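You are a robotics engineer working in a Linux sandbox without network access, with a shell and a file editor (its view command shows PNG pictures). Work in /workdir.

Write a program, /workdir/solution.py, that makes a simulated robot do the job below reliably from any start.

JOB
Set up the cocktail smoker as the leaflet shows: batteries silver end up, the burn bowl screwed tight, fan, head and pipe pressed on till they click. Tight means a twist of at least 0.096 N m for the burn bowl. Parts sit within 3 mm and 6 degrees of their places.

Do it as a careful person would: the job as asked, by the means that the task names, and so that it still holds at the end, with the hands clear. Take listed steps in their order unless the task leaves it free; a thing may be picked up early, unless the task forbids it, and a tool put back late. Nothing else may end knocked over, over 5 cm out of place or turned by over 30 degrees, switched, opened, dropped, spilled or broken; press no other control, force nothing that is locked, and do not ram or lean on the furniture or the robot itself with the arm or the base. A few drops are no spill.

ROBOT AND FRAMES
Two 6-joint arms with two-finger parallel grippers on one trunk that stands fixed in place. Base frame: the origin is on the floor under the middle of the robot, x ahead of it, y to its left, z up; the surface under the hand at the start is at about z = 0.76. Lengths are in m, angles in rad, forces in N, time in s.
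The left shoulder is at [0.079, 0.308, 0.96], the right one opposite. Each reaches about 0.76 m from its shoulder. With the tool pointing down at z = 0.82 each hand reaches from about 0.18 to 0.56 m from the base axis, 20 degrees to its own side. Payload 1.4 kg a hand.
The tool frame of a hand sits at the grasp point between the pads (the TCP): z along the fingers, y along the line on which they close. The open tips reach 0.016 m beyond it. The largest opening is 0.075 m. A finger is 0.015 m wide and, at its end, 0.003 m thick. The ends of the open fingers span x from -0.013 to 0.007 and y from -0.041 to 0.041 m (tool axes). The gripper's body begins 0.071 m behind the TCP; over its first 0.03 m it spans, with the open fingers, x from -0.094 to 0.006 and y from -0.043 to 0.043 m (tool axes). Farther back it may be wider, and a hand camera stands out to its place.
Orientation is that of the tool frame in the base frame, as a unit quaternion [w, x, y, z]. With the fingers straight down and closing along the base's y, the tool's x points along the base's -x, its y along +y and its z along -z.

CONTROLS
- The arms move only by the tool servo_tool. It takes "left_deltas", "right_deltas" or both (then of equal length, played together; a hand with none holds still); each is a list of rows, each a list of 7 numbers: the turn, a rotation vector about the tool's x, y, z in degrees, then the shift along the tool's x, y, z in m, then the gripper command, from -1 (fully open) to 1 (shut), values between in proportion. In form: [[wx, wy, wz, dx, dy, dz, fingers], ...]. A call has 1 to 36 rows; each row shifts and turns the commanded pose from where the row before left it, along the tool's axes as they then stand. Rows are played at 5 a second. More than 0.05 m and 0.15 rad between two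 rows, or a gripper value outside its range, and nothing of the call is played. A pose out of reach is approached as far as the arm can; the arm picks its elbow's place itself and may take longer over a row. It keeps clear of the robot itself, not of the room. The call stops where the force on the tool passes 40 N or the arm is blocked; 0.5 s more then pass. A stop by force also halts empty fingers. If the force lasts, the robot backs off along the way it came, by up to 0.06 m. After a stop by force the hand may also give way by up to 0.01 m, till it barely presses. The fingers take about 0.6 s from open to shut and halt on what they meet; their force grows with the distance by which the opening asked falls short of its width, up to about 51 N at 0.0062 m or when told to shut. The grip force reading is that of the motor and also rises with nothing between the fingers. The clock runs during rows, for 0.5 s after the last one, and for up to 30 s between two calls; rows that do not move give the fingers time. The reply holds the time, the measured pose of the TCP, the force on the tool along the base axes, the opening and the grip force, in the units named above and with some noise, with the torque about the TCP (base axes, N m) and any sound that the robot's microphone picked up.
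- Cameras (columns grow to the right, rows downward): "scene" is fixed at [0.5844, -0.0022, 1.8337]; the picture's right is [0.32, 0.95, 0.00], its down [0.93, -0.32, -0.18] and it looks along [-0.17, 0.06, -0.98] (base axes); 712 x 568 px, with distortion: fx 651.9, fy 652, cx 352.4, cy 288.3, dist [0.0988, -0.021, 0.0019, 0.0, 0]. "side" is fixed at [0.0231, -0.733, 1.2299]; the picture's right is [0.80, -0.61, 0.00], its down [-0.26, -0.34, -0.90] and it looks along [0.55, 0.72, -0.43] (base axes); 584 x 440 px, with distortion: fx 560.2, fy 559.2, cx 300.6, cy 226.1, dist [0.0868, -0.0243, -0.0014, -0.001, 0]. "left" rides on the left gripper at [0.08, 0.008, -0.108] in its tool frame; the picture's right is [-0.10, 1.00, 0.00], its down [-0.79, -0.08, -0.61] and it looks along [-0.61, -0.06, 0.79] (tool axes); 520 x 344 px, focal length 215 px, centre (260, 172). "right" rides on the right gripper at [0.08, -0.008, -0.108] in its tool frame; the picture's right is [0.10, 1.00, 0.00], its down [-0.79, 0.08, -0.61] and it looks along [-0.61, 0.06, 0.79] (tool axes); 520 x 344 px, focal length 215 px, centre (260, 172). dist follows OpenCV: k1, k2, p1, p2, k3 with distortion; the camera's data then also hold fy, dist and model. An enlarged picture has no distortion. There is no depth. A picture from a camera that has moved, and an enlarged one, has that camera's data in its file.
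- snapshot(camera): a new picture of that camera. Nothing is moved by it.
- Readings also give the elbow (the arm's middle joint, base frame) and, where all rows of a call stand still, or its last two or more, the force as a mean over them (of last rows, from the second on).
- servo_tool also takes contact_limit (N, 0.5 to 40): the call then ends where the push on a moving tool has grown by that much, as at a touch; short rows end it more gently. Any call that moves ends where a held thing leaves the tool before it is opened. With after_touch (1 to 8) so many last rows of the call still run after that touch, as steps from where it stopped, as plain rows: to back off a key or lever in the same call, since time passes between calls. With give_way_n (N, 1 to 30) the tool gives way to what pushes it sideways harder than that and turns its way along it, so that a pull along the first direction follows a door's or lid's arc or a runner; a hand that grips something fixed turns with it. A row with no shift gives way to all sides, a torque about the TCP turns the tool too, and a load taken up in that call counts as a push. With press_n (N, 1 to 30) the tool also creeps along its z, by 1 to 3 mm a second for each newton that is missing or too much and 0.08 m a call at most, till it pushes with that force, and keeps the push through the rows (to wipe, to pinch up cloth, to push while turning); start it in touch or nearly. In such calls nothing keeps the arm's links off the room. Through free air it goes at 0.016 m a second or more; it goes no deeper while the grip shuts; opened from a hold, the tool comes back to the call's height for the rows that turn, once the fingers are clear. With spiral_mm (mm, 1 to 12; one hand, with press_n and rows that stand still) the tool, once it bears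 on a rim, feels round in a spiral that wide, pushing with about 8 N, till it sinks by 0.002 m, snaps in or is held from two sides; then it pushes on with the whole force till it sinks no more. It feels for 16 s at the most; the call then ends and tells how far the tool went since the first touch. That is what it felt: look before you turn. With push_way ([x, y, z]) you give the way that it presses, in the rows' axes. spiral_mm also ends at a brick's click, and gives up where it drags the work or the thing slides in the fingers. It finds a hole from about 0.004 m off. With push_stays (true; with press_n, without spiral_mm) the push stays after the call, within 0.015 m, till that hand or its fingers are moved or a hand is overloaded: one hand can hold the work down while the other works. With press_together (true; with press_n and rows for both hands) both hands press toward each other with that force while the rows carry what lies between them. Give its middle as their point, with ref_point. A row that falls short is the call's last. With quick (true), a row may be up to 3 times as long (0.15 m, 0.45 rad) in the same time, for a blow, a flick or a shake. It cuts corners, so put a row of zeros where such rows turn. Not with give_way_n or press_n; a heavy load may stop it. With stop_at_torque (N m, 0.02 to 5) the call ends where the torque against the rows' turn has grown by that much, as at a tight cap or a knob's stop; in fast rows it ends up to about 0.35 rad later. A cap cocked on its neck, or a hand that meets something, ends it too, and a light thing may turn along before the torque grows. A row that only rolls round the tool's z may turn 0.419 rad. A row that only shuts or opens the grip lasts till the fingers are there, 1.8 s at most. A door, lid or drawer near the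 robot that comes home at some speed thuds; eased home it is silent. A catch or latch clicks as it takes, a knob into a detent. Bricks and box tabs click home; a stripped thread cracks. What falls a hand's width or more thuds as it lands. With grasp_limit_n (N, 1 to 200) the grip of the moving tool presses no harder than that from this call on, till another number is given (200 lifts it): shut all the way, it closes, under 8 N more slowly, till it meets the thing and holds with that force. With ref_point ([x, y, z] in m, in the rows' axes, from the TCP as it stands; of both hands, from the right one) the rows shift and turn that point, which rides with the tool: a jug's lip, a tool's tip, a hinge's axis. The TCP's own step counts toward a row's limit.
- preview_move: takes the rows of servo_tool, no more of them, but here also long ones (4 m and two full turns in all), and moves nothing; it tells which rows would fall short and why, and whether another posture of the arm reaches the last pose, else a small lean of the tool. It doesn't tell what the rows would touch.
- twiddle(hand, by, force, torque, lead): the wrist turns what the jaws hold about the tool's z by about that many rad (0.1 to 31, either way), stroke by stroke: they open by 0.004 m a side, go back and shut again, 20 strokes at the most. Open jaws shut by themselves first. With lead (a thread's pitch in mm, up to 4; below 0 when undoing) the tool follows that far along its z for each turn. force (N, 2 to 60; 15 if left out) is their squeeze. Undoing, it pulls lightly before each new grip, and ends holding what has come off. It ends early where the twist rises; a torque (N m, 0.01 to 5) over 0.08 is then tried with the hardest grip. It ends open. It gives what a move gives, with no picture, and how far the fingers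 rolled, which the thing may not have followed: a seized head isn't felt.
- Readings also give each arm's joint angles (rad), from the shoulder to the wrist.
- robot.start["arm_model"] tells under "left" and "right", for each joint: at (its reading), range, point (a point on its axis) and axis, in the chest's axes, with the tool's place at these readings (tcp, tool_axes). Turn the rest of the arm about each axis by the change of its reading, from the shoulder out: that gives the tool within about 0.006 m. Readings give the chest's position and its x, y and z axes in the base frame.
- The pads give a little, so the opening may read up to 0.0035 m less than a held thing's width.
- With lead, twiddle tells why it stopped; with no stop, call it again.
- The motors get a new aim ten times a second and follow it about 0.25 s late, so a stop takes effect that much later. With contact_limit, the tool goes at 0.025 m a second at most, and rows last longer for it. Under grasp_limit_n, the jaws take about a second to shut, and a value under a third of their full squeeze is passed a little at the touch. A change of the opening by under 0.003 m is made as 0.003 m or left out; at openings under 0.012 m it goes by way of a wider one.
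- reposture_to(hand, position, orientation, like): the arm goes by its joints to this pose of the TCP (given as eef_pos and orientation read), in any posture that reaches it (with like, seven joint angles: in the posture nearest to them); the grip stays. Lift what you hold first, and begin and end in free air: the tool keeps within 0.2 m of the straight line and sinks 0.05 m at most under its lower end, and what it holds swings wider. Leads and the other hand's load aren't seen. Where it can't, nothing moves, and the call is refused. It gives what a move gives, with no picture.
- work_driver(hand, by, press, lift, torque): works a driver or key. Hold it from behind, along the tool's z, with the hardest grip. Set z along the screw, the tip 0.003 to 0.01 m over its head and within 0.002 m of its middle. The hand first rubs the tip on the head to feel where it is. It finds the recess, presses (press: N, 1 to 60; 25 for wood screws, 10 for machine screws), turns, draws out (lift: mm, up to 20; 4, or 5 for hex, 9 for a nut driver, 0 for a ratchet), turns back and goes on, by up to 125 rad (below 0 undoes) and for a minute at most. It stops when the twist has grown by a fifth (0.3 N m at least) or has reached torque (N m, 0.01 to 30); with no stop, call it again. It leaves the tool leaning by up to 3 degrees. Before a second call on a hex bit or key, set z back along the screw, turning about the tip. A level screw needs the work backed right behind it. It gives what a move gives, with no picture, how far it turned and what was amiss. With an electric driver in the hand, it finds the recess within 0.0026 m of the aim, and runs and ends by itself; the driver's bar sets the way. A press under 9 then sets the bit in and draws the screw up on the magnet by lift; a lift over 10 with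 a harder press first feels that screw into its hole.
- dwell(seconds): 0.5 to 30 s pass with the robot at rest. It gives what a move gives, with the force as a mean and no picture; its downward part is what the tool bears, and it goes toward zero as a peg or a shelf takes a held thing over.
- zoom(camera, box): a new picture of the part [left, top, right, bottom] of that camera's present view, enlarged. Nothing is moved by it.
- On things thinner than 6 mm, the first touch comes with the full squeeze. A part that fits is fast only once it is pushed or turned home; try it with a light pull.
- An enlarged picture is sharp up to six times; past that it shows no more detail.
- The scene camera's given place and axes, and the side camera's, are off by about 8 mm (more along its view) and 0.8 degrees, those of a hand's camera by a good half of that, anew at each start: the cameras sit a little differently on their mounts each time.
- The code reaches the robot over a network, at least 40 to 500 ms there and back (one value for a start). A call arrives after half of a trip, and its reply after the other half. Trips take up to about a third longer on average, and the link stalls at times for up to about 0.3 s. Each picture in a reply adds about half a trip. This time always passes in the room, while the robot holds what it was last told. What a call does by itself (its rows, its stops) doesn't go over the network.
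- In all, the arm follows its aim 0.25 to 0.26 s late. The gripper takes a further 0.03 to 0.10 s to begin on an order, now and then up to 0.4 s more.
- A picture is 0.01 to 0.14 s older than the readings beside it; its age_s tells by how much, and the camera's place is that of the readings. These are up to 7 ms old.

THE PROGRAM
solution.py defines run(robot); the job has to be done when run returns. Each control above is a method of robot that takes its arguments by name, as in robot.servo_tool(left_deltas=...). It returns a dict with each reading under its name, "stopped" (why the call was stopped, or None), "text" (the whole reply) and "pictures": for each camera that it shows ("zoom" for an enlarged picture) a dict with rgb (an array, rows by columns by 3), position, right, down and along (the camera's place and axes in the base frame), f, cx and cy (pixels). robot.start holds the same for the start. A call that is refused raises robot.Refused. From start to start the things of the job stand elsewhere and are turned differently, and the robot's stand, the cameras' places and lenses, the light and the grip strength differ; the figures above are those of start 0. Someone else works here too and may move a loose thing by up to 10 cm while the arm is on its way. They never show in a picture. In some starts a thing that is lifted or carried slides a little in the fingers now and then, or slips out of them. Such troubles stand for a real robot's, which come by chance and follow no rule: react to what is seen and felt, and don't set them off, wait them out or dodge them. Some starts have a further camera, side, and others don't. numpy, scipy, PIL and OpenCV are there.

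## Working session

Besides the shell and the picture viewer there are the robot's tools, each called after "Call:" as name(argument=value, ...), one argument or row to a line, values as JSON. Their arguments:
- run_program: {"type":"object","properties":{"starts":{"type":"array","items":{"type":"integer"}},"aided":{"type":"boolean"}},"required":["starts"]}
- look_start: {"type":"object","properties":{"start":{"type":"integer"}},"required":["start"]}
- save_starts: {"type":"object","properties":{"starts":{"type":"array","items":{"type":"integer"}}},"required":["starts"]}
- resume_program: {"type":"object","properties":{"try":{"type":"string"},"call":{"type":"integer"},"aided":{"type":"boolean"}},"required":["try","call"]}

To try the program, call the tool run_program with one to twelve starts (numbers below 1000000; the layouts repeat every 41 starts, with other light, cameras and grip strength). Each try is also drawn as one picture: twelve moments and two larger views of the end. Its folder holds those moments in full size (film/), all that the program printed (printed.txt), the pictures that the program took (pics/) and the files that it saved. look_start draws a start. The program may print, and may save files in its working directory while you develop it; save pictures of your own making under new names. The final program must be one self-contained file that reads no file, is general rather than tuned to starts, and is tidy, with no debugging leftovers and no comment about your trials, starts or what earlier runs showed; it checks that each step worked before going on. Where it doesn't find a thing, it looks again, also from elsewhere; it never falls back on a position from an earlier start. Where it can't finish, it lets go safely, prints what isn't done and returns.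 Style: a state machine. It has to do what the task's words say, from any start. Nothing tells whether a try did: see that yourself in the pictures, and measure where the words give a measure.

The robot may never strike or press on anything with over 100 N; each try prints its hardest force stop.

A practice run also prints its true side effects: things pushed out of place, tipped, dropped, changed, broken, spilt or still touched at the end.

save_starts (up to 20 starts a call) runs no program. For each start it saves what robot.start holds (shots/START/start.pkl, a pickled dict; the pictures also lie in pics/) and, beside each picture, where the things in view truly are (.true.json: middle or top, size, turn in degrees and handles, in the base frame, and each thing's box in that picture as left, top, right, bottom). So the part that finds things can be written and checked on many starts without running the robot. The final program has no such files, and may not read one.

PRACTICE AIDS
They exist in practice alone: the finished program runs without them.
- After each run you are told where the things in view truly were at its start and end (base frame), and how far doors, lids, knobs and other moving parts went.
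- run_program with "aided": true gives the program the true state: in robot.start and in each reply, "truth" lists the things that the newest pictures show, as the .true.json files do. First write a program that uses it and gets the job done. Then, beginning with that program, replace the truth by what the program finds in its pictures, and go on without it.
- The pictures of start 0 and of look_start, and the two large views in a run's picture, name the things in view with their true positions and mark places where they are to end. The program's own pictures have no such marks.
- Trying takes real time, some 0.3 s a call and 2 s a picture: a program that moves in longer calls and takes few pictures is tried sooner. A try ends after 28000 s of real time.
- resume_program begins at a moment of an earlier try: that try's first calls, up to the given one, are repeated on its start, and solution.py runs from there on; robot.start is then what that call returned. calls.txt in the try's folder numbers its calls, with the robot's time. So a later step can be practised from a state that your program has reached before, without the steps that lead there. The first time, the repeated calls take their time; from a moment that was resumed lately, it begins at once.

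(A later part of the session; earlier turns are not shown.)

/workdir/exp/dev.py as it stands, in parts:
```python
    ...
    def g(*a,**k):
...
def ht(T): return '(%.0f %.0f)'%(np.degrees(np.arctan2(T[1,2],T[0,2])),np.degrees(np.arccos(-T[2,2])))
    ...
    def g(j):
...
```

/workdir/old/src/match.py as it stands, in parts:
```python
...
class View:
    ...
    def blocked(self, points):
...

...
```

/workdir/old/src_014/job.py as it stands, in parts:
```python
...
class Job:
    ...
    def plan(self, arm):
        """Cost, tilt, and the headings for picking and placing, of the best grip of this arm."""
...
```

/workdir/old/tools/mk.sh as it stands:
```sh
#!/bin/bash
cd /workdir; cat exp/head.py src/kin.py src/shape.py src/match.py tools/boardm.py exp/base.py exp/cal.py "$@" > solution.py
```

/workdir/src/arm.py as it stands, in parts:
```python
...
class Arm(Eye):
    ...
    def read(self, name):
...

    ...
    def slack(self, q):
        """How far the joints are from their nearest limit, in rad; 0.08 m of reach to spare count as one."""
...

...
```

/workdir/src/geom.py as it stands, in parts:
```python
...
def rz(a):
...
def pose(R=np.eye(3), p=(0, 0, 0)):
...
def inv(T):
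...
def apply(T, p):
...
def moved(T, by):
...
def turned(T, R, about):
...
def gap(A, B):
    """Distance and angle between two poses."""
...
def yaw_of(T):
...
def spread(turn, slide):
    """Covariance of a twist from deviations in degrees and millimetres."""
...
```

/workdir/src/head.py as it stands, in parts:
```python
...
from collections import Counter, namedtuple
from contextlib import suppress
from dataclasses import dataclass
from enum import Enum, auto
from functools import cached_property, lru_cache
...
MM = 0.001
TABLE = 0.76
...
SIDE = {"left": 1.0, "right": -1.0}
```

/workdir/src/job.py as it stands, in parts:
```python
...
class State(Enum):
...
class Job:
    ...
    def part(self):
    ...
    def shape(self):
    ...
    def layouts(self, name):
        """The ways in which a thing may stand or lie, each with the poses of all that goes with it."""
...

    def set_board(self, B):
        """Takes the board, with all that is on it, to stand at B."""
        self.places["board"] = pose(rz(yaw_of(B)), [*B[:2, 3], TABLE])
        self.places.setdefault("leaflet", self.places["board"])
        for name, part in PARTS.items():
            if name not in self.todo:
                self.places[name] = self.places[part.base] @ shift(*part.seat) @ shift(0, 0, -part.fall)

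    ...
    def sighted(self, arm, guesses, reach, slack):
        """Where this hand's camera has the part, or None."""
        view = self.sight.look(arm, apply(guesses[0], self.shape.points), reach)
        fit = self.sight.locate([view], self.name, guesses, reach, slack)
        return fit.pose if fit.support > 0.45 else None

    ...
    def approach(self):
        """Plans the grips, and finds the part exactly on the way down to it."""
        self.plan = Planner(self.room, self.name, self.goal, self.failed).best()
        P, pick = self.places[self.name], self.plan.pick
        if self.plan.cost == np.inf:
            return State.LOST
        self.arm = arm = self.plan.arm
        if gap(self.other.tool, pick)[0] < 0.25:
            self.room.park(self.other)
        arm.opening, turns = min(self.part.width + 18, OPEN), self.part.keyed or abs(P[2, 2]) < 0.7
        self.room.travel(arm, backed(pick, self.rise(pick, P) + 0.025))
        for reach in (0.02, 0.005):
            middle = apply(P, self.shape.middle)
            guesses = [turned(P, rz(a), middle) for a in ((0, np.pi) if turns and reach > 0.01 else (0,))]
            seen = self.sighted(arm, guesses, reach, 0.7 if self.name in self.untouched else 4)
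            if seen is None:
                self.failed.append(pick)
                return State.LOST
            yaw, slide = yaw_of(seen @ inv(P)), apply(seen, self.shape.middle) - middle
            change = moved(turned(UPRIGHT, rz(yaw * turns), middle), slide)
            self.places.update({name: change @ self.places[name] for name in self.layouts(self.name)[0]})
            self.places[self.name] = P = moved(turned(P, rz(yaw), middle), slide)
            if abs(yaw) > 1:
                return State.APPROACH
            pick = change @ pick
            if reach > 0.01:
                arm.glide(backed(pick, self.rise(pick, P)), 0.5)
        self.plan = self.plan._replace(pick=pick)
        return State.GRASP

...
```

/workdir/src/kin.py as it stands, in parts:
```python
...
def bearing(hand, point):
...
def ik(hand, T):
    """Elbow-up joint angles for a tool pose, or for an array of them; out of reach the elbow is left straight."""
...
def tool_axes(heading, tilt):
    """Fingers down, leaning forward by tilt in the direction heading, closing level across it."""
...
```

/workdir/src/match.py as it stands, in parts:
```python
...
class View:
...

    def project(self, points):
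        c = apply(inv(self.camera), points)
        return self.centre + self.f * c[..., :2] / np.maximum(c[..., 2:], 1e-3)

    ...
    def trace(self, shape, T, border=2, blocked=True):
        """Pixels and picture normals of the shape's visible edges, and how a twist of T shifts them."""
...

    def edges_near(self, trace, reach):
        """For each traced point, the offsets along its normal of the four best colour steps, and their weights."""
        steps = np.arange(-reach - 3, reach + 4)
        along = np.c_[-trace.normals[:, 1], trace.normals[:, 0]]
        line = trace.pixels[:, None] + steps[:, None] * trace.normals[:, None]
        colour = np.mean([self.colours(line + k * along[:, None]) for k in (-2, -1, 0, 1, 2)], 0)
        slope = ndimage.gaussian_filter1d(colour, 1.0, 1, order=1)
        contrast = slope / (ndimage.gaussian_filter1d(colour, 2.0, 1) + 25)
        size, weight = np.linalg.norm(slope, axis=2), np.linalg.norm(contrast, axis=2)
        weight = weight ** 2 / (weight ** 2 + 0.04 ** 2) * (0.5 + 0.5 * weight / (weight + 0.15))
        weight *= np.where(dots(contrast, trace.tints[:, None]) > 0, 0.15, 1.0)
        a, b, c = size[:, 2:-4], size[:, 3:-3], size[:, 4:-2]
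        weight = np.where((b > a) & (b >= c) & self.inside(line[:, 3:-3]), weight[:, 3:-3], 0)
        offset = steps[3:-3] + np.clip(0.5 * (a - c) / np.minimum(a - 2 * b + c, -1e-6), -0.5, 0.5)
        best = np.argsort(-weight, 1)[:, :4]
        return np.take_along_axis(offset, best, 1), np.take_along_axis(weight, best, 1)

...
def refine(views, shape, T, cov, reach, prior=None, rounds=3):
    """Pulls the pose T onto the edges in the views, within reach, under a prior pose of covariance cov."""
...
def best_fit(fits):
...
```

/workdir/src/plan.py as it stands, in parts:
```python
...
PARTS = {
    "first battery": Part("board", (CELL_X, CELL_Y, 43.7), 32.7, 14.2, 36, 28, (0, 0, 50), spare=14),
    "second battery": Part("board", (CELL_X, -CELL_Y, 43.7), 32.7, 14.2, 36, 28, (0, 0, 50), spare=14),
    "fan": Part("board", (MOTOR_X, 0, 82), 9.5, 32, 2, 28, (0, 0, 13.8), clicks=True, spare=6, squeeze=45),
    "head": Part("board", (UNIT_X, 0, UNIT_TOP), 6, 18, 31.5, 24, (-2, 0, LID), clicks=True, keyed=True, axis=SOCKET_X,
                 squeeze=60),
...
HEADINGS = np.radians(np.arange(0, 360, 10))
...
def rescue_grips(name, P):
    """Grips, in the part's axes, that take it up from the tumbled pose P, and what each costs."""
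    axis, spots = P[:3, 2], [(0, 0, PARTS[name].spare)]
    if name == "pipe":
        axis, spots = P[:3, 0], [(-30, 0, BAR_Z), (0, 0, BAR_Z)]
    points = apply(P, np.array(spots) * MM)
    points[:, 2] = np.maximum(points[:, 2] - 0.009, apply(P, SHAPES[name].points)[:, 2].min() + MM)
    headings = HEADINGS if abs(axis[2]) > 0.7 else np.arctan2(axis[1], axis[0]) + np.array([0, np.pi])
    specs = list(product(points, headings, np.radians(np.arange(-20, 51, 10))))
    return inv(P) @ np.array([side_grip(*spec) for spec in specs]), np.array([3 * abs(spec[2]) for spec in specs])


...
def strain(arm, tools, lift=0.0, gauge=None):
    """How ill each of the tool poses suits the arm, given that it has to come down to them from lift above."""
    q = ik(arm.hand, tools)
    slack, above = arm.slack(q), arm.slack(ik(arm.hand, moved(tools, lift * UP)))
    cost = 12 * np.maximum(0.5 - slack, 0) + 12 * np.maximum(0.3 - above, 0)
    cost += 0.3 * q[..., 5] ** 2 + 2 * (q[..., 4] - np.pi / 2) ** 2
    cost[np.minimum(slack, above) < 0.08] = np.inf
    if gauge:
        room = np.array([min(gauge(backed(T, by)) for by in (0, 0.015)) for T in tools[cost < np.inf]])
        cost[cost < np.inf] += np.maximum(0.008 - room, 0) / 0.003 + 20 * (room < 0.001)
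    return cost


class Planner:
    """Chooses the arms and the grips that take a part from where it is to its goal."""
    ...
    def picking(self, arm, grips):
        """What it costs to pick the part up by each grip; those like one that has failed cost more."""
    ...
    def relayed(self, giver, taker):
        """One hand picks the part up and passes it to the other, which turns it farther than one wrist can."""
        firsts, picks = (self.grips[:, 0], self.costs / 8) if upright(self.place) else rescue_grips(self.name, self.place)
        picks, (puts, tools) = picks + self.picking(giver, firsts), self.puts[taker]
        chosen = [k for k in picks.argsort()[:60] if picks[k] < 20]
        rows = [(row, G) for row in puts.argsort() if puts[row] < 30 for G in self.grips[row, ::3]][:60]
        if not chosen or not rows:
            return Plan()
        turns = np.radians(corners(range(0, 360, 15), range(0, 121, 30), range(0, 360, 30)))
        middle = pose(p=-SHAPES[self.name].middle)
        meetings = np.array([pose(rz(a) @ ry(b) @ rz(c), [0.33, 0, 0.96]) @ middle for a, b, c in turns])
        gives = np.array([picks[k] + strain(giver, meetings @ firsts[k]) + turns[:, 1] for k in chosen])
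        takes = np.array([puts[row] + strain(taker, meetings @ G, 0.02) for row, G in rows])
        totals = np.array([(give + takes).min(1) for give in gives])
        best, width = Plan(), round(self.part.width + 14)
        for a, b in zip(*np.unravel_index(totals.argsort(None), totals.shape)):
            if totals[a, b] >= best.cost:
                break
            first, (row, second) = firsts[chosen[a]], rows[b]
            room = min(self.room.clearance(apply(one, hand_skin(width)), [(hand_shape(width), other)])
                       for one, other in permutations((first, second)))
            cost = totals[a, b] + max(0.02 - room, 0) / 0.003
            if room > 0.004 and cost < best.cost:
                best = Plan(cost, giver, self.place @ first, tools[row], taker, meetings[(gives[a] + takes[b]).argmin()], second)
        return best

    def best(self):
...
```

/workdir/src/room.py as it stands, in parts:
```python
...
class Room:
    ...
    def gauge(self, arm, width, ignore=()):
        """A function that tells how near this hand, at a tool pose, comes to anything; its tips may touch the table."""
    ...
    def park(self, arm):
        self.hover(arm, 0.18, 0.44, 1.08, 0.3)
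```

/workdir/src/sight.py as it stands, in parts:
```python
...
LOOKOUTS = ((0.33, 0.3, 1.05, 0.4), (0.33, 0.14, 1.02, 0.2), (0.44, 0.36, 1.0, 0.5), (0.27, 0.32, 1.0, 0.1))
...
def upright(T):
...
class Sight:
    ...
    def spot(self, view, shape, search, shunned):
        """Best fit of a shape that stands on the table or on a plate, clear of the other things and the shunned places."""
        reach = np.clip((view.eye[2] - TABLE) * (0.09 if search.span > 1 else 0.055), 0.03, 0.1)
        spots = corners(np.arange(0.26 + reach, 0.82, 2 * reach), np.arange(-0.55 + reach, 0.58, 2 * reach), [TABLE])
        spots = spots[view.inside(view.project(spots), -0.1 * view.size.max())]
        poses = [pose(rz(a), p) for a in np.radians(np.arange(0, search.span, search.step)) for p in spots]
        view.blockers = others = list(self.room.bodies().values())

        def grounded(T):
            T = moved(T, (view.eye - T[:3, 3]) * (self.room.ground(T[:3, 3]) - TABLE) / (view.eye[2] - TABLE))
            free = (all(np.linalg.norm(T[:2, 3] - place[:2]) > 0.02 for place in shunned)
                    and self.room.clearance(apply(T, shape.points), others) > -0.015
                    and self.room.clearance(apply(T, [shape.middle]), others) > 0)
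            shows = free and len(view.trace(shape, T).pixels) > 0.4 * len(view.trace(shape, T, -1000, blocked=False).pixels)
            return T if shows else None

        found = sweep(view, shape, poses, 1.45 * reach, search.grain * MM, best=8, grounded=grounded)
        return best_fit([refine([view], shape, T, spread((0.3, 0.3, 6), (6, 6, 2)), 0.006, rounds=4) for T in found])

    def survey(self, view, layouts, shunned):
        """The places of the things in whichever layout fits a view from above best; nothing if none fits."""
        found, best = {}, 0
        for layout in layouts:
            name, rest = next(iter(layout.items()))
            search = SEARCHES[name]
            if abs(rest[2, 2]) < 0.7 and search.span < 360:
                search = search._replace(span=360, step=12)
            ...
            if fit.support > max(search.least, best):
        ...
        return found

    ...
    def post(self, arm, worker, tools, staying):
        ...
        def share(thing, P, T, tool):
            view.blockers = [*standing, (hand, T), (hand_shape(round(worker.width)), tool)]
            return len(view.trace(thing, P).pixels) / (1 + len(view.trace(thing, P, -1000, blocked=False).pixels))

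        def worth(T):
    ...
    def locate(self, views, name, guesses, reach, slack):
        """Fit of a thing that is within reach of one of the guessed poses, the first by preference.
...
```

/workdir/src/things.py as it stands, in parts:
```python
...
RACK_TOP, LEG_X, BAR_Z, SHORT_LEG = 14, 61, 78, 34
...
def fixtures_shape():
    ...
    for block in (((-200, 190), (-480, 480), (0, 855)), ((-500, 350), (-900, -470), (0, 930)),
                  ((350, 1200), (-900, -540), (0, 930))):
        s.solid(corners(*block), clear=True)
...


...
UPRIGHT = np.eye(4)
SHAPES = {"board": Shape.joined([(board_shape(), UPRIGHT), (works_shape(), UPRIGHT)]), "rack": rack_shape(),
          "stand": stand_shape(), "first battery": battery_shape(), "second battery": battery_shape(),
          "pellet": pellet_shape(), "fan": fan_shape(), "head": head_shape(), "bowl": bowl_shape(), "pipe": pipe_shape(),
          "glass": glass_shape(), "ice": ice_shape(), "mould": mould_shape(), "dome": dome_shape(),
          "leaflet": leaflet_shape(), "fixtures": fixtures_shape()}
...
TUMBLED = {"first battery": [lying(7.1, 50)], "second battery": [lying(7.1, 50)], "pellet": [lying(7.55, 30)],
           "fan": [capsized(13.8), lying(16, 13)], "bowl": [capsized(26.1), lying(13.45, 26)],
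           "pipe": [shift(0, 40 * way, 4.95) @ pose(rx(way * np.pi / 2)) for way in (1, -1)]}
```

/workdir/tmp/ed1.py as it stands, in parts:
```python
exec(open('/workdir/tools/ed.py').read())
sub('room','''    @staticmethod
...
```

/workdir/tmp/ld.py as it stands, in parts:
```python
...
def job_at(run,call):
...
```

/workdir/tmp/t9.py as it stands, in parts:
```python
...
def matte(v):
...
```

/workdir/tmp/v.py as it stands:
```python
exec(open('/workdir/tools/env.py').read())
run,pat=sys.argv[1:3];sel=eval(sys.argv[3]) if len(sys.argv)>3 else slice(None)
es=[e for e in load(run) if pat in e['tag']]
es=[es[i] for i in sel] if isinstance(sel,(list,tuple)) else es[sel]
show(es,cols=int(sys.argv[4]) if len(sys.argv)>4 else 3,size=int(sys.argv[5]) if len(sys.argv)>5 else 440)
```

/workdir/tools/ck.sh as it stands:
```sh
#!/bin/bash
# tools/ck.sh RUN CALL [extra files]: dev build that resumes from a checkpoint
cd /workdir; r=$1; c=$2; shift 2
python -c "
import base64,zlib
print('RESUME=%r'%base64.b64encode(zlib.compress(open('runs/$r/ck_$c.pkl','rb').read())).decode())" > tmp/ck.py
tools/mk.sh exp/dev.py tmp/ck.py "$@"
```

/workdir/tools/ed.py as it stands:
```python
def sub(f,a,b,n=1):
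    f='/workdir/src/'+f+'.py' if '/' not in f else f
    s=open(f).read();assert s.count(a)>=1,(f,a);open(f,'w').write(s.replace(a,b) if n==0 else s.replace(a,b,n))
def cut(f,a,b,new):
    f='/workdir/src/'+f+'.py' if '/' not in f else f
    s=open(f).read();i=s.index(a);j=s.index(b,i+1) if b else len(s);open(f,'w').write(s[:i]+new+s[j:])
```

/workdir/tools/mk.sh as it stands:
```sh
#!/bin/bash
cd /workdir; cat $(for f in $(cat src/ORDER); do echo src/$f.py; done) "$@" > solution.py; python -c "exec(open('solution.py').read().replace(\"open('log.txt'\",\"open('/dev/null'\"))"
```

View /workdir/tmp/a.png

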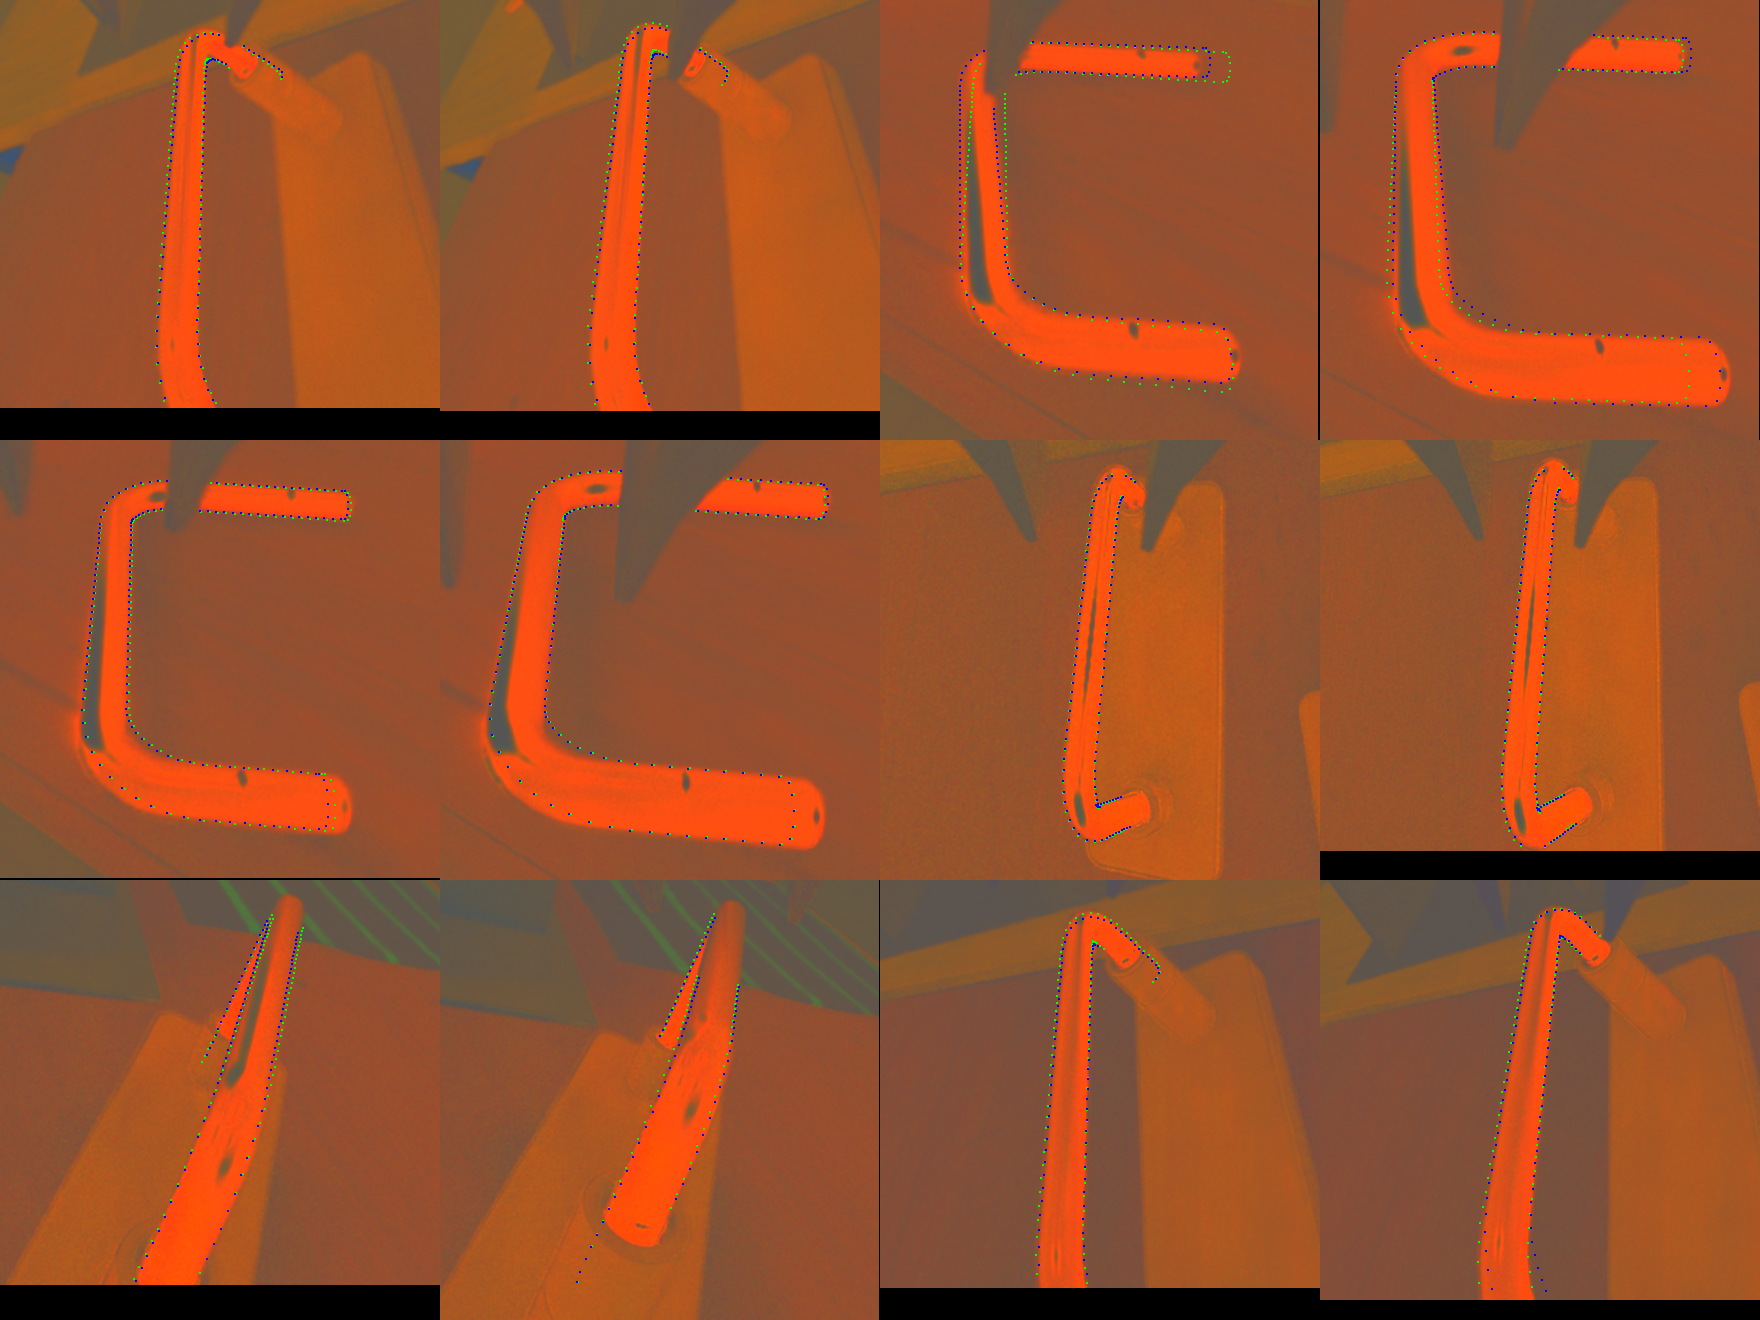

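```bash
cd /workdir && cat > tmp/e.py <<'EOF'
exec(open('/workdir/tools/ed.py').read())
sub('head','''from contextlib import suppress
''','''from contextlib import suppress
from copy import copy
''')
sub('match','''    def project(self, points):''','''    def matte(self):
        """The same view with all brightness evened out, in which a glossy thing shows by its colour."""
        view, level = copy(self), np.log(self.rgb + 25)
        view.rgb, view.maps = 110 * np.exp(2 * (level - level.mean(2, keepdims=True))) - 25, {}
        return view

    def project(self, points):''')
sub('match','''    def edges_near(self''','''    def share(self, shape, T):
        """How much of the shape's outline is in the picture and not blocked."""
        return len(self.trace(shape, T).pixels) / (1 + len(self.trace(shape, T, -1000, blocked=False).pixels))

    def edges_near(self''')
sub('sight','''            shows = free and len(view.trace(shape, T).pixels) > 0.4 * len(view.trace(shape, T, -1000, blocked=False).pixels)
            return T if shows else None
''','''            return T if free and view.share(shape, T) > 0.4 else None
''')
sub('sight','''        return best_fit([refine([view], shape, T, spread((0.3, 0.3, 6), (6, 6, 2)), 0.006, rounds=4) for T in found])
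''','''        fits = [refine([view], shape, T, spread((0.3, 0.3, 6), (6, 6, 2)), 0.006, rounds=4) for T in found]
        return best_fit([fit._replace(support=fit.support - 0.3 * (1 - view.share(shape, fit.pose)) ** 2) for fit in fits])
''')
sub('sight','''        found, best = {}, 0
        for layout in layouts:''','''        found, best, view = {}, 0, view.matte() if list(layouts[0]) == ["pipe"] else view
        for layout in layouts:''')
sub('sight','''            return len(view.trace(thing, P).pixels) / (1 + len(view.trace(thing, P, -1000, blocked=False).pixels))
''','''            return view.share(thing, P)
''')
sub('room','0.18, 0.44, 1.08, 0.3)','0.2, 0.44, 1.08, 0.55)')
sub('things','''                  ((350, 1200), (-900, -540), (0, 930))):''','''                  ((350, 1200), (-900, -540), (0, 930)), ((580, 1200), (-900, -480), (0, 1060))):''')
sub('plan','''    axis, spots = P[:3, 2], [(0, 0, PARTS[name].spare)]
    if name == "pipe":
        axis, spots = P[:3, 0], [(-30, 0, BAR_Z), (0, 0, BAR_Z)]
    points = apply(P, np.array(spots) * MM)
    points[:, 2] = np.maximum(points[:, 2] - 0.009, apply(P, SHAPES[name].points)[:, 2].min() + MM)
    headings = HEADINGS if abs(axis[2]) > 0.7 else np.arctan2(axis[1], axis[0]) + np.array([0, np.pi])
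    specs = list(product(points, headings, np.radians(np.arange(-20, 51, 10))))
''','''    spots, specs = [((0, 0, PARTS[name].spare), P[:3, 2])], []
    if name == "pipe":
        spots = [((x, 0, BAR_Z), P[:3, 0]) for x in (-33, 0, 33)] + [((x, 0, 46), P[:3, 2]) for x in (LEG_X, -LEG_X)]
    for spot, axis in spots:
        point = apply(P, np.array(spot) * MM)
        point[2] = max(point[2] - 0.009, apply(P, SHAPES[name].points)[:, 2].min() + MM)
        headings = HEADINGS if abs(axis[2]) > 0.7 else np.arctan2(axis[1], axis[0]) + np.array([0, np.pi])
        specs += product([point], headings, np.radians(np.arange(-20, 51, 5)))
''')
sub('job','''        if self.plan.cost == np.inf:
''','''        if self.plan.cost > 45:
''')
sub('job','''            guesses = [turned(P, rz(a), middle) for a in ((0, np.pi) if turns and reach > 0.01 else (0,))]
            seen = self.sighted(arm, guesses, reach, 0.7 if self.name in self.untouched else 4)
            if seen is None:
                self.failed.append(pick)
                return State.LOST
            yaw, slide = yaw_of(seen @ inv(P)), apply(seen, self.shape.middle) - middle
            change = moved(turned(UPRIGHT, rz(yaw * turns), middle), slide)
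            self.places.update({name: change @ self.places[name] for name in self.layouts(self.name)[0]})
            self.places[self.name] = P = moved(turned(P, rz(yaw), middle), slide)
            if abs(yaw) > 1:
                return State.APPROACH
            pick = change @ pick
''','''            swapped = P @ pose(rz(np.pi)) if self.part.keyed else turned(P, rz(np.pi), middle)
            guesses = [P, swapped] if turns and reach > 0.01 else [P]
            seen = self.sighted(arm, guesses, reach, 0.7 if self.name in self.untouched else 4)
            if seen is None:
                self.failed.append(pick)
                return State.LOST
            if gap(seen, swapped)[1] < 1:
                self.relocate(swapped @ inv(P))
                return State.APPROACH
            yaw, slide = yaw_of(seen @ inv(P)), apply(seen, self.shape.middle) - middle
            change = moved(turned(UPRIGHT, rz(yaw * turns), middle), slide)
            self.relocate(change)
            self.places[self.name] = P = moved(turned(P, rz(yaw), middle), slide)
            pick = change @ pick
''')
sub('job','''    def set_board(self, B):''','''    def relocate(self, change):
        """Corrects the place of the part, and of all that goes with it."""
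        self.places.update({name: change @ self.places[name] for name in self.layouts(self.name)[0]})

    def set_board(self, B):''')
sub('job','''        fit = self.sight.locate([view], self.name, guesses, reach, slack)
''','''        glossy = self.name == "pipe" and self.name in self.places and not upright(guesses[0])
        fit = self.sight.locate([view.matte() if glossy else view], self.name, guesses, reach, slack)
''')
EOF
python tmp/e.py; cat > tmp/t8.py <<'EOF'
exec(open('/workdir/tmp/ld.py').read())
for h in ('left',):
  for x,y,z,t in ((0.2,.44,1.08,.55),*LOOKOUTS):
    spot=np.array([x,y,z]);print(ik(h,pose(tool_axes(bearing(h,spot),t),spot)))
j=job_at('026_start6',597)
j.places['pipe']=pose(rz(np.radians(-170)),[.74,-.312,TABLE])@TUMBLED['pipe'][1]
pl=Planner(j.room,'pipe',j.goal,[])
a=j.arms['right'];G,c=rescue_grips('pipe',j.places['pipe'])
cs=pl.picking(a,G);g=j.room.gauge(a,24,SIDE)
for k in np.argsort(cs)[:6]:
    T=j.places['pipe']@G[k];print(cs[k],ht(T),T[:3,3].round(3),a.slack(ik('right',T)),g(T))
pl.best()
EOF
python tmp/t8.py; grep -n "slip\|LOST\|lost" runs/012_start0/log.txt | head
```

```text
[-0.79 -0.52  1.84  1.27  1.57  0.  ]
[-0.   -0.17  1.71  1.21  1.57  0.  ]
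[ 0.53  0.15  1.48  1.3   1.57 -0.  ]
[-0.16  0.14  1.63  0.87  1.57  0.  ]
[-0.09 -0.15  1.88  1.32  1.57 -0.  ]
26.13972141166532 (10 50) [ 0.71 -0.36  0.78] 0.47062072806076416 -0.00899568783325754
27.589714912471354 (10 45) [ 0.71 -0.36  0.78] 0.2561056504184083 -0.002087382866449994
inf (10 20) [ 0.78 -0.34  0.77] -0.8135492442867225 0.0018002810610120018
inf (10 15) [ 0.78 -0.34  0.78] -0.8121959874189675 0.006680060622708067
inf (89 0) [ 0.78 -0.34  0.78] -0.8204471661924142 0.006726371833333286
inf (-170 5) [ 0.78 -0.34  0.78] -0.8268001625586385 0.006664950331298311
  plan None None
```

```bash
cd /workdir && cat > tmp/e.py <<'EOF'
exec(open('/workdir/tools/ed.py').read())
sub('job','''        if self.plan.cost > 45:
''','''        if self.plan.cost == np.inf:
''')
sub('plan','''        cost[cost < np.inf] += np.maximum(0.008 - room, 0) / 0.003 + 20 * (room < 0.001)
''','''        cramped = np.maximum(0.008 - room, 0) / 0.003 + (room < 0.001) * (15 - room / MM)
        cost[cost < np.inf] += np.where(room > -0.01, cramped, np.inf)
''')
sub('plan','if picks[k] < 20]','if picks[k] < picks.min() + 15]')
sub('plan','if puts[row] < 30 for','if puts[row] < puts.min() + 20 for')
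EOF
python tmp/e.py; python tmp/t8.py | tail -3; time python tmp/t6.py pipe head pellet
```

```text
inf (89 0) [ 0.78 -0.34  0.78] -0.8204471661924142 0.006726371833333286
inf (-170 5) [ 0.78 -0.34  0.78] -0.8268001625586385 0.006664950331298311
  plan ('right', '43.6', '(10 45)', '(-51 41)') ('relay', array([-5.1 , -1.42, 80.45]), '(-82 45)')
0 9s head r 4 (14 30)(16 30) | pell r 4 (0 25)(26 25) | pipe r 15 (31 41)(-4 60) | 
    relay give (4 56) take (-119 51) [27.   -4.33 80.5 ] [-35.1    1.42  80.45][-0.61  0.61  0.5 ]
1 8s head r 4 (-2 30)(27 30) | pell r 4 (-9 30)(27 30) | pipe r 12 (-9 50)(-26 42) | 
    relay give (106 42) take (-41 53) [25.81 -2.61 81.1 ] [-27.     3.83  81.21][-0.48 -0.13  0.87]
2 11s head r 5 (59 35)(35 35) | pell r 5 (16 35)(35 35) | pipe r 15 (21 42)(5 30) | 
    relay give (107 40) take (-19 41) [27.   -2.5  82.33] [ 1.6   3.6  82.29][-0.43 -0.25  0.87]
3 8s head r 4 (17 25)(15 25) | pell r 4 (10 25)(25 25) | pipe r 10 (-8 52)(-5 50) | 
    relay give (101 52) take (-60 50) [27.   -3.83 81.21] [-25.81   3.1   80.61][0. 0. 1.]
4 11s head r 5 (23 35)(21 35) | pell r 4 (3 30)(31 30) | pipe r 15 (34 25)(1 40) | 
    relay give (100 24) take (-14 48) [27.   -3.21 81.83] [ 1.6   1.92 83.27][-0.35 -0.35  0.87]
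5 8s head r 4 (13 25)(24 25) | pell r 3 (-9 20)(24 20) | pipe r 14 (5 48)(-6 40) | 
    relay give (-4 62) take (-108 49) [27.   -3.21 81.83] [-35.1    1.82  80.17][-0.43  0.75  0.5 ]
6 9s head r 5 (22 30)(18 30) | pell r 4 (-14 30)(28 30) | pipe r 9 (-17 33)(-2 50) | 
    relay give (92 33) take (-60 50) [27.   -3.83 81.21] [-25.81   2.03  81.51][0. 0. 1.]
7 10s head r 5 (23 40)(26 40) | pell r 5 (9 35)(36 35) | pipe r 8 (1 52)(6 30) | 
    relay give (88 37) take (-32 58) [27.   -2.5  82.33] [-25.81   3.1   80.61][-0.48  0.13  0.87]
8 8s head r 5 (15 35)(24 35) | pell r 5 (9 35)(34 35) | pipe r 13 (33 63)(-24 33) | 
    relay give (-0 58) take (-105 35) [25.81 -2.03 81.51] [-35.66   1.08  78.91][-0.22  0.84  0.5 ]
9 8s head r 5 (16 35)(41 35) | pell r 4 (0 30)(31 30) | pipe r 8 (-11 42)(1 40) | 
    relay give (73 32) take (-35 67) [27.   -3.21 81.83] [-25.81   2.61  81.1 ][-0.48  0.13  0.87]
10 9s head r 5 (-5 35)(35 35) | pell r 5 (-4 35)(35 35) | pipe r 9 (1 40)(5 30) | 
    relay give (94 35) take (-19 51) [27.   -2.5  82.33] [-27.     3.21  81.83][-0.48 -0.13  0.87]
11 10s head r 4 (23 25)(16 25) | pell r 4 (5 25)(26 25) | pipe r 17 (25 25)(-4 50) | 
    relay give (100 24) take (-22 56) [27.   -3.83 81.21] [ 1.6   1.92 83.27][-0.35 -0.35  0.87]
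real	1m48.982s
user	1m49.070s
sys	0m0.039s
```

```bash
cd /workdir && tools/ck.sh 026_start6 587
```

```text
(no output)
```

Call:
resume_program(
  try="026_start6",
  call=587,
)

```text
start 6: the program ran to its end; ended at 983 s after 125 calls; force stops 0; side effects: none; picture: runs/027_start6/film.png
truly, at the start (base frame, m): battery middle [0.54, -0.213, 0.799], turned -104.0 degrees; battery middle [0.528, -0.263, 0.799], turned -104.0 degrees; oak pellet middle [0.515, -0.314, 0.789], turned -104.0 degrees; rocks glass middle [0.392, 0.179, 0.792], turned -124.0 degrees; ice ball middle [0.444, 0.276, 0.783], turned -106.0 degrees; smoke dome middle [0.573, 0.319, 0.825], turned -113.0 degrees; fan wheel middle [0.412, -0.068, 0.767], turned -80.0 degrees; smoker head middle [0.389, -0.259, 0.782], turned -88.0 degrees; burn bowl middle [0.35, -0.329, 0.773], turned -81.0 degrees; smoke pipe middle [0.644, -0.307, 0.815], turned 101.0 degrees; parts holder middle [0.528, -0.263, 0.774], turned -104.0 degrees; smoker board middle [0.539, 0.034, 0.806], turned -92.0 degrees; ice mould middle [0.444, 0.276, 0.765], turned -106.0 degrees; parts holder middle [0.644, -0.308, 0.791], turned -79.0 degrees
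truly, at the end (base frame, m): battery middle [0.547, -0.029, 0.829], turned -72.0 degrees; battery middle [0.527, -0.028, 0.829], turned -88.0 degrees; oak pellet middle [0.537, -0.066, 0.89], turned -60.0 degrees; rocks glass middle [0.541, 0.096, 0.812], turned -127.0 degrees; ice ball middle [0.544, 0.096, 0.81], turned -119.0 degrees; smoke dome middle [0.541, 0.095, 0.845], turned -135.0 degrees; fan wheel middle [0.536, -0.06, 0.849], turned -110.0 degrees; smoker head middle [0.536, -0.048, 0.857], turned -92.0 degrees; burn bowl middle [0.536, -0.066, 0.876], turned 127.0 degrees; smoke pipe middle [0.74, -0.311, 0.765], turned -168.0 degrees; saucer middle [0.194, -0.804, 0.93], turned 178.0 degrees; ice mould middle [0.444, 0.276, 0.765], turned -106.0 degrees
Not done: pipe
```

```bash
cd /workdir; cut -c1-170 runs/027_start6/log.txt | head -60; cut -c1-220 runs/027_start6/trace.txt | head -30;  python tmp/v.py 027_start6 'pipe approach' '[0,1,2,3]' 2 700
```

```text
== find ['pipe'] t 773.0 real 869 call 587
  spot Search(span=360, step=5, grain=2, least=0.55) 0.61 96 [ 728.23 -302.95  759.65] 11
  spot Search(span=360, step=5, grain=2, least=0.55) 0.86 106 [ 746.67 -313.62  760.19] 10
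  spot Search(span=360, step=5, grain=2, least=0.55) 0.89 129 [ 747.06 -314.33  759.26] -169
== approach ['pipe'] t 778.8 real 886 call 598
  plan ('right', '42.2', '(11 45)', '(-51 41)') ('relay', array([-5.1 , -1.42, 80.45]), '(-82 45)')
  locate pipe 0.55 70 moved [1.2 1.4 4.8 deg | -2.2 -0.7 2.5 mm] 1
  locate pipe 0.73 32 moved [1.8 1.8 7.4 deg | 1.8 -3.6 -4.4 mm] 1
== grasp ['pipe'] t 797.5 real 901 call 602
  settle True [-0.98 -0.56 -0.98]
  grip (0, 60) 0.0 39.6
  grip (23.9,) 24.1 0.0
== approach ['pipe'] t 807.2 real 907 call 608
  plan ('right', '28.1', '(8 45)', '(-51 41)') ('relay', array([-5.1 , -1.42, 80.45]), '(-82 45)')
  locate pipe 0.32 142 moved [-1.7 -6.1 -3.5 deg | 6.6 0.0 -13.3 mm] 1
== lost ['pipe'] t 810.2 real 912 call 610
== find ['pipe'] t 810.2 real 912 call 610
  spot Search(span=360, step=5, grain=2, least=0.55) 0.61 96 [ 728.54 -303.79  760.02] 13
  spot Search(span=360, step=5, grain=2, least=0.55) 0.86 105 [ 746.57 -315.71  759.7 ] 12
  spot Search(span=360, step=5, grain=2, least=0.55) 0.88 129 [ 746.83 -316.09  759.21] -167
== approach ['pipe'] t 816.8 real 930 call 620
  plan ('right', '57.2', '(13 50)', '(-51 41)') ('relay', array([-5.1 , -1.42, 80.45]), '(-82 45)')
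  locate pipe 0.72 25 moved [0.2 1.0 0.5 deg | 1.5 0.4 -1.2 mm] 1
  locate pipe 0.57 39 moved [0.5 0.5 4.8 deg | 0.9 -4.9 -2.8 mm] 1
== grasp ['pipe'] t 834.4 real 944 call 624
  settle True [0.75 0.57 1.02]
== approach ['pipe'] t 841.3 real 949 call 628
  plan ('right', '35.4', '(11 45)', '(-51 41)') ('relay', array([-5.1 , -1.42, 80.45]), '(-82 45)')
  locate pipe 0.60 66 moved [3.3 3.7 1.9 deg | -0.9 4.8 7.7 mm] 1
  locate pipe 0.73 32 moved [2.0 -0.6 8.4 deg | 0.1 -4.5 -3.3 mm] 1
== grasp ['pipe'] t 846.2 real 956 call 632
  settle True [-0.19  1.31  0.53]
  grip (0, 60) 0.0 39.3
  grip (23.9,) 24.1 0.1
== approach ['pipe'] t 857.7 real 964 call 639
  plan ('right', '37.4', '(8 45)', '(-51 41)') ('relay', array([-5.1 , -1.42, 80.45]), '(-82 45)')
  locate pipe 0.36 87 moved [3.4 0.5 3.8 deg | 3.3 2.0 11.8 mm] 1
== lost ['pipe'] t 860.8 real 968 call 641
== find ['pipe'] t 860.8 real 968 call 641
  spot Search(span=360, step=5, grain=2, least=0.55) 0.61 96 [ 728.67 -303.96  759.82] 13
  spot Search(span=360, step=5, grain=2, least=0.55) 0.70 145 [ 719.28 -298.28  759.56] -78
  spot Search(span=360, step=5, grain=2, least=0.55) 0.64 121 [ 719.28 -298.31  759.5 ] 102
== approach ['pipe'] t 867.1 real 986 call 651
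  plan ('right', '39.5', '(12 45)', '(-24 42)') ('relay', array([25.81, -2.61, 81.1 ]), '(-41 53)')
  locate pipe 0.53 137 moved [2.1 1.9 -1.6 deg | 1.1 -1.8 -2.8 mm] 1
  locate pipe 0.61 114 moved [1.2 -0.4 -0.3 deg | 1.7 2.0 0.3 mm] 1
== grasp ['pipe'] t 885.2 real 1000 call 655
  settle True [-0.99  0.33 -1.5 ]
  grip (0, 60) 0.0 39.4
  grip (23.9,) 24.1 0.1
== approach ['pipe'] t 896.7 real 1009 call 662
  plan ('right', '38.1', '(14 45)', '(-24 42)') ('relay', array([25.81, -2.61, 81.1 ]), '(-41 53)')
  locate pipe 0.54 139 moved [1.2 -1.2 -0.6 deg | 0.8 -1.0 -2.9 mm] 1
  locate pipe 0.58 123 moved [-0.1 -1.2 1.3 deg | 0.3 -1.5 -1.5 mm] 1
== grasp ['pipe'] t 902.5 real 1015 call 666
  settle True [ 0.56 -0.34 -0.11]
== approach ['pipe'] t 909.5 real 1020 call 670
  plan ('right', '45.5', '(11 45)', '(-24 42)') ('relay', array([25.81, -2.61, 81.1 ]), '(-41 53)')
  locate pipe 0.54 140 moved [0.7 0.6 0.0 deg | 2.3 1.1 0.3 mm] 1
  locate pipe 0.61 121 moved [0.4 -0.1 0.1 deg | 0.7 1.0 1.5 mm] 1
588 find right 16 part  lag [ 5. -6.  7. 10.  2.  6.] way [-1 -1  1  1 -1 -1] sag [ -5.  -6.  10. -10.  -4.   0.] F [1.6, -0.6, 1.1] M [-0.03, 0.01, -0.01] w 0.0
589 find left 6 part  lag [ -0. -12.  22.  -9.  -2.   5.] way [ 1 -1  1 -1 -1  1] sag [-2. -1.  4. -5.  3.  0.] F [1.1, 0.2, 1.7] M [0.0, 0.02, 0.01] w 74.8
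599 approach right 23 part  lag [  3.  22. -21.  -3.   5.   1.] way [ 1  1 -1 -1  1  1] sag [ -5.  -6.  10. -10.  -4.   0.] F [-4.4, 1.1, 0.0] M [-0.01, 0.04, 0.01] w 27.9
601 approach right 5 part  lag [  1.  21. -14.  -2.   4.   5.] way [ 1  1  1 -1  1  1] sag [ -5.  -6.  10. -10.  -4.   0.] F [-4.1, -0.1, 0.9] M [0.0, 0.01, -0.01] w 27.9
603 grasp right 5 part  lag [  2. -26.  21. -21.   8.   5.] way [ 1 -1  1 -1  1  1] sag [ -5.  -6.  10. -10.  -4.   0.] F [4.4, -0.2, -1.4] M [0.04, 0.0, 0.03] w 27.9
604 grasp right 6 part  lag [ 2. 17. -7.  4.  5.  3.] way [ 1  1  1 -1  1  1] sag [ -5.  -6.  10. -10.  -4.   0.] F [0.6, -0.3, 0.3] M [0.01, 0.02, -0.01] w 27.9
605 grasp right 5 part  lag [  2.  23. -24.   9.   5.  -1.] way [ 1  1 -1  1  1 -1] sag [-4. -2.  5. -5. -3. -1.] F [-3.3, 0.0, 1.0] M [0.0, 0.01, 0.0] w 27.9
606 grasp right 3 part  lag [ 2. 19. -6. 11.  1. -1.] way [ 1  1 -1  1  1 -1] sag [-4. -2.  5. -5. -3. -1.] F [-2.9, 0.2, 1.1] M [0.0, 0.0, 0.0] w 0.0
607 grasp right 3 part  lag [ 1. 20. -7. 12.  1. -1.] way [ 1  1 -1  1  1 -1] sag [-4. -2.  5. -5. -3. -1.] F [-2.3, -0.4, 0.7] M [0.0, -0.06, 0.02] w 24.1
608 grasp right 5 part  lag [  2. -14.  -7.  12.   3.   1.] way [ 1 -1 -1  1  1 -1] sag [-4. -2.  5. -5. -3. -1.] F [2.6, -0.7, -1.5] M [0.0, -0.02, -0.03] w 24.1
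609 approach right 4 part  lag [  2. -12. -15.  14.  -4.   4.] way [ 1 -1 -1  1 -1  1] sag [-4. -2.  5. -5. -3. -1.] F [2.6, -1.2, -0.8] M [0.01, -0.03, 0.02] w 27.9
611 find right 23 part  lag [ 9. -9. 10.  8. 12. 10.] way [-1 -1  1  1  1  1] sag [-4. -2.  5. -5. -3. -1.] F [0.6, 1.0, 1.4] M [-0.03, -0.02, 0.02] w 27.9
621 approach right 23 part  lag [  3.  16. -13.  -4.  11.   6.] way [ 1  1 -1 -1  1  1] sag [-4. -2.  5. -5. -3. -1.] F [-4.0, 0.1, 2.1] M [0.01, 0.02, 0.05] w 27.9
623 approach right 5 part  lag [ 2. 24. -3. -3.  4.  6.] way [ 1  1  1 -1  1  1] sag [-4. -2.  5. -5. -3. -1.] F [0.1, -0.7, 0.9] M [0.0, 0.03, 0.0] w 27.9
625 grasp right 5 part  lag [  2.  16.  10. -17.   7.   8.] way [ 1  1  1 -1  1  1] sag [-4. -2.  5. -5. -3. -1.] F [-1.2, 0.0, 1.1] M [-0.01, 0.06, 0.0] w 27.9
626 grasp right 6 part  lag [-0. 15.  3.  3.  2.  3.] way [ 1  1  1 -1  1  1] sag [-4. -2.  5. -5. -3. -1.] F [-0.5, 0.0, 0.8] M [0.0, 0.01, 0.01] w 27.9
627 grasp right 5 part  lag [-5. 15.  6. -2.  2. -2.] way [-1  1 -1  1  1 -1] sag [-4. -1.  2. -0. -3. -1.] F [-4.4, 1.0, 1.9] M [-0.06, -0.03, 0.03] w 27.9
628 grasp right 5 part  lag [ -3. -21.  -3.  -2.   2.  -2.] way [-1 -1 -1  1  1 -1] sag [-4. -1.  2. -0. -3. -1.] F [-0.9, -0.6, -0.8] M [-0.01, -0.02, 0.0] w 27.9
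629 approach right 4 part  lag [  3.  24. -31.  15.   9.  -4.] way [ 1  1 -1  1  1 -1] sag [-4. -1.  2. -0. -3. -1.] F [-4.5, 0.3, -0.7] M [0.03, -0.04, 0.01] w 27.9
631 approach right 5 part  lag [ 2. 16. -3. -4. 11.  7.] way [ 1  1  1 -1  1  1] sag [-4. -1.  2. -0. -3. -1.] F [-0.6, 0.3, 0.1] M [-0.01, 0.04, 0.02] w 27.9
633 grasp right 4 part  lag [ 3. 18. -9. -6.  6. -4.] way [ 1  1 -1 -1  1 -1] sag [-4. -1.  2. -0. -3. -1.] F [-3.4, 0.8, 0.9] M [0.0, 0.03, -0.01] w 27.9
634 grasp right 6 part  lag [ 4. 18. -9.  4.  8. -3.] way [ 1  1  1 -1  1 -1] sag [-4. -1.  2. -0. -3. -1.] F [-0.9, 0.2, -0.5] M [0.01, 0.0, -0.05] w 27.9
635 grasp right 6 part  lag [  1.  23. -11.   9.   6.  -3.] way [ 1  1  1 -1  1 -1] sag [-2.  3. -7.  6.  1.  1.] F [0.9, -0.2, 2.1] M [-0.01, 0.03, -0.01] w 27.9
636 grasp right 5 part  lag [-6. 14. -4.  4.  0. -2.] way [-1  1 -1 -1  1 -1] sag [ -2.   5. -11.   8.   1.   1.] F [-4.1, 0.9, 1.2] M [0.01, -0.02, 0.04] w 27.9
637 grasp right 3 part  lag [-6. 14. -3.  4.  1. -0.] way [-1  1 -1 -1  1 -1] sag [ -2.   5. -11.   8.   1.   1.] F [-2.8, 1.1, 0.2] M [0.01, -0.03, 0.0] w 0.0
638 grasp right 3 part  lag [-7. 13. -4.  5. -2. -1.] way [-1  1 -1 -1  1 -1] sag [ -2.   5. -11.   8.   1.   1.] F [-4.4, 1.2, 0.6] M [-0.03, 0.0, 0.02] w 24.1
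639 grasp right 6 part  lag [ -4. -18. -11.  11.   5.  -2.] way [-1 -1 -1  1  1 -1] sag [ -2.   5. -11.   8.   1.   1.] F [-0.1, -0.2, -1.2] M [-0.02, -0.04, 0.02] w 24.1
640 approach right 4 part  lag [  1. -22.  -2.   4.  -5.   5.] way [ 1 -1 -1  1 -1  1] sag [ -2.   5. -11.   8.   1.   1.] F [1.9, 0.9, -1.3] M [0.02, -0.07, -0.01] w 27.9
642 find right 22 part  lag [ 4. -1.  0. 13.  8. 12.] way [-1 -1  1  1  1  1] sag [ -2.   5. -11.   8.   1.   1.] F [0.2, 0.4, 0.5] M [-0.05, 0.01, -0.02] w 27.9
652 approach right 23 part  lag [ -1.  26. -11.   3.  -2.  -3.] way [ 1  1  1 -1 -1 -1] sag [ -2.   5. -11.   8.   1.   1.] F [0.6, 0.6, 1.6] M [-0.02, 0.03, -0.01] w 27.9
```

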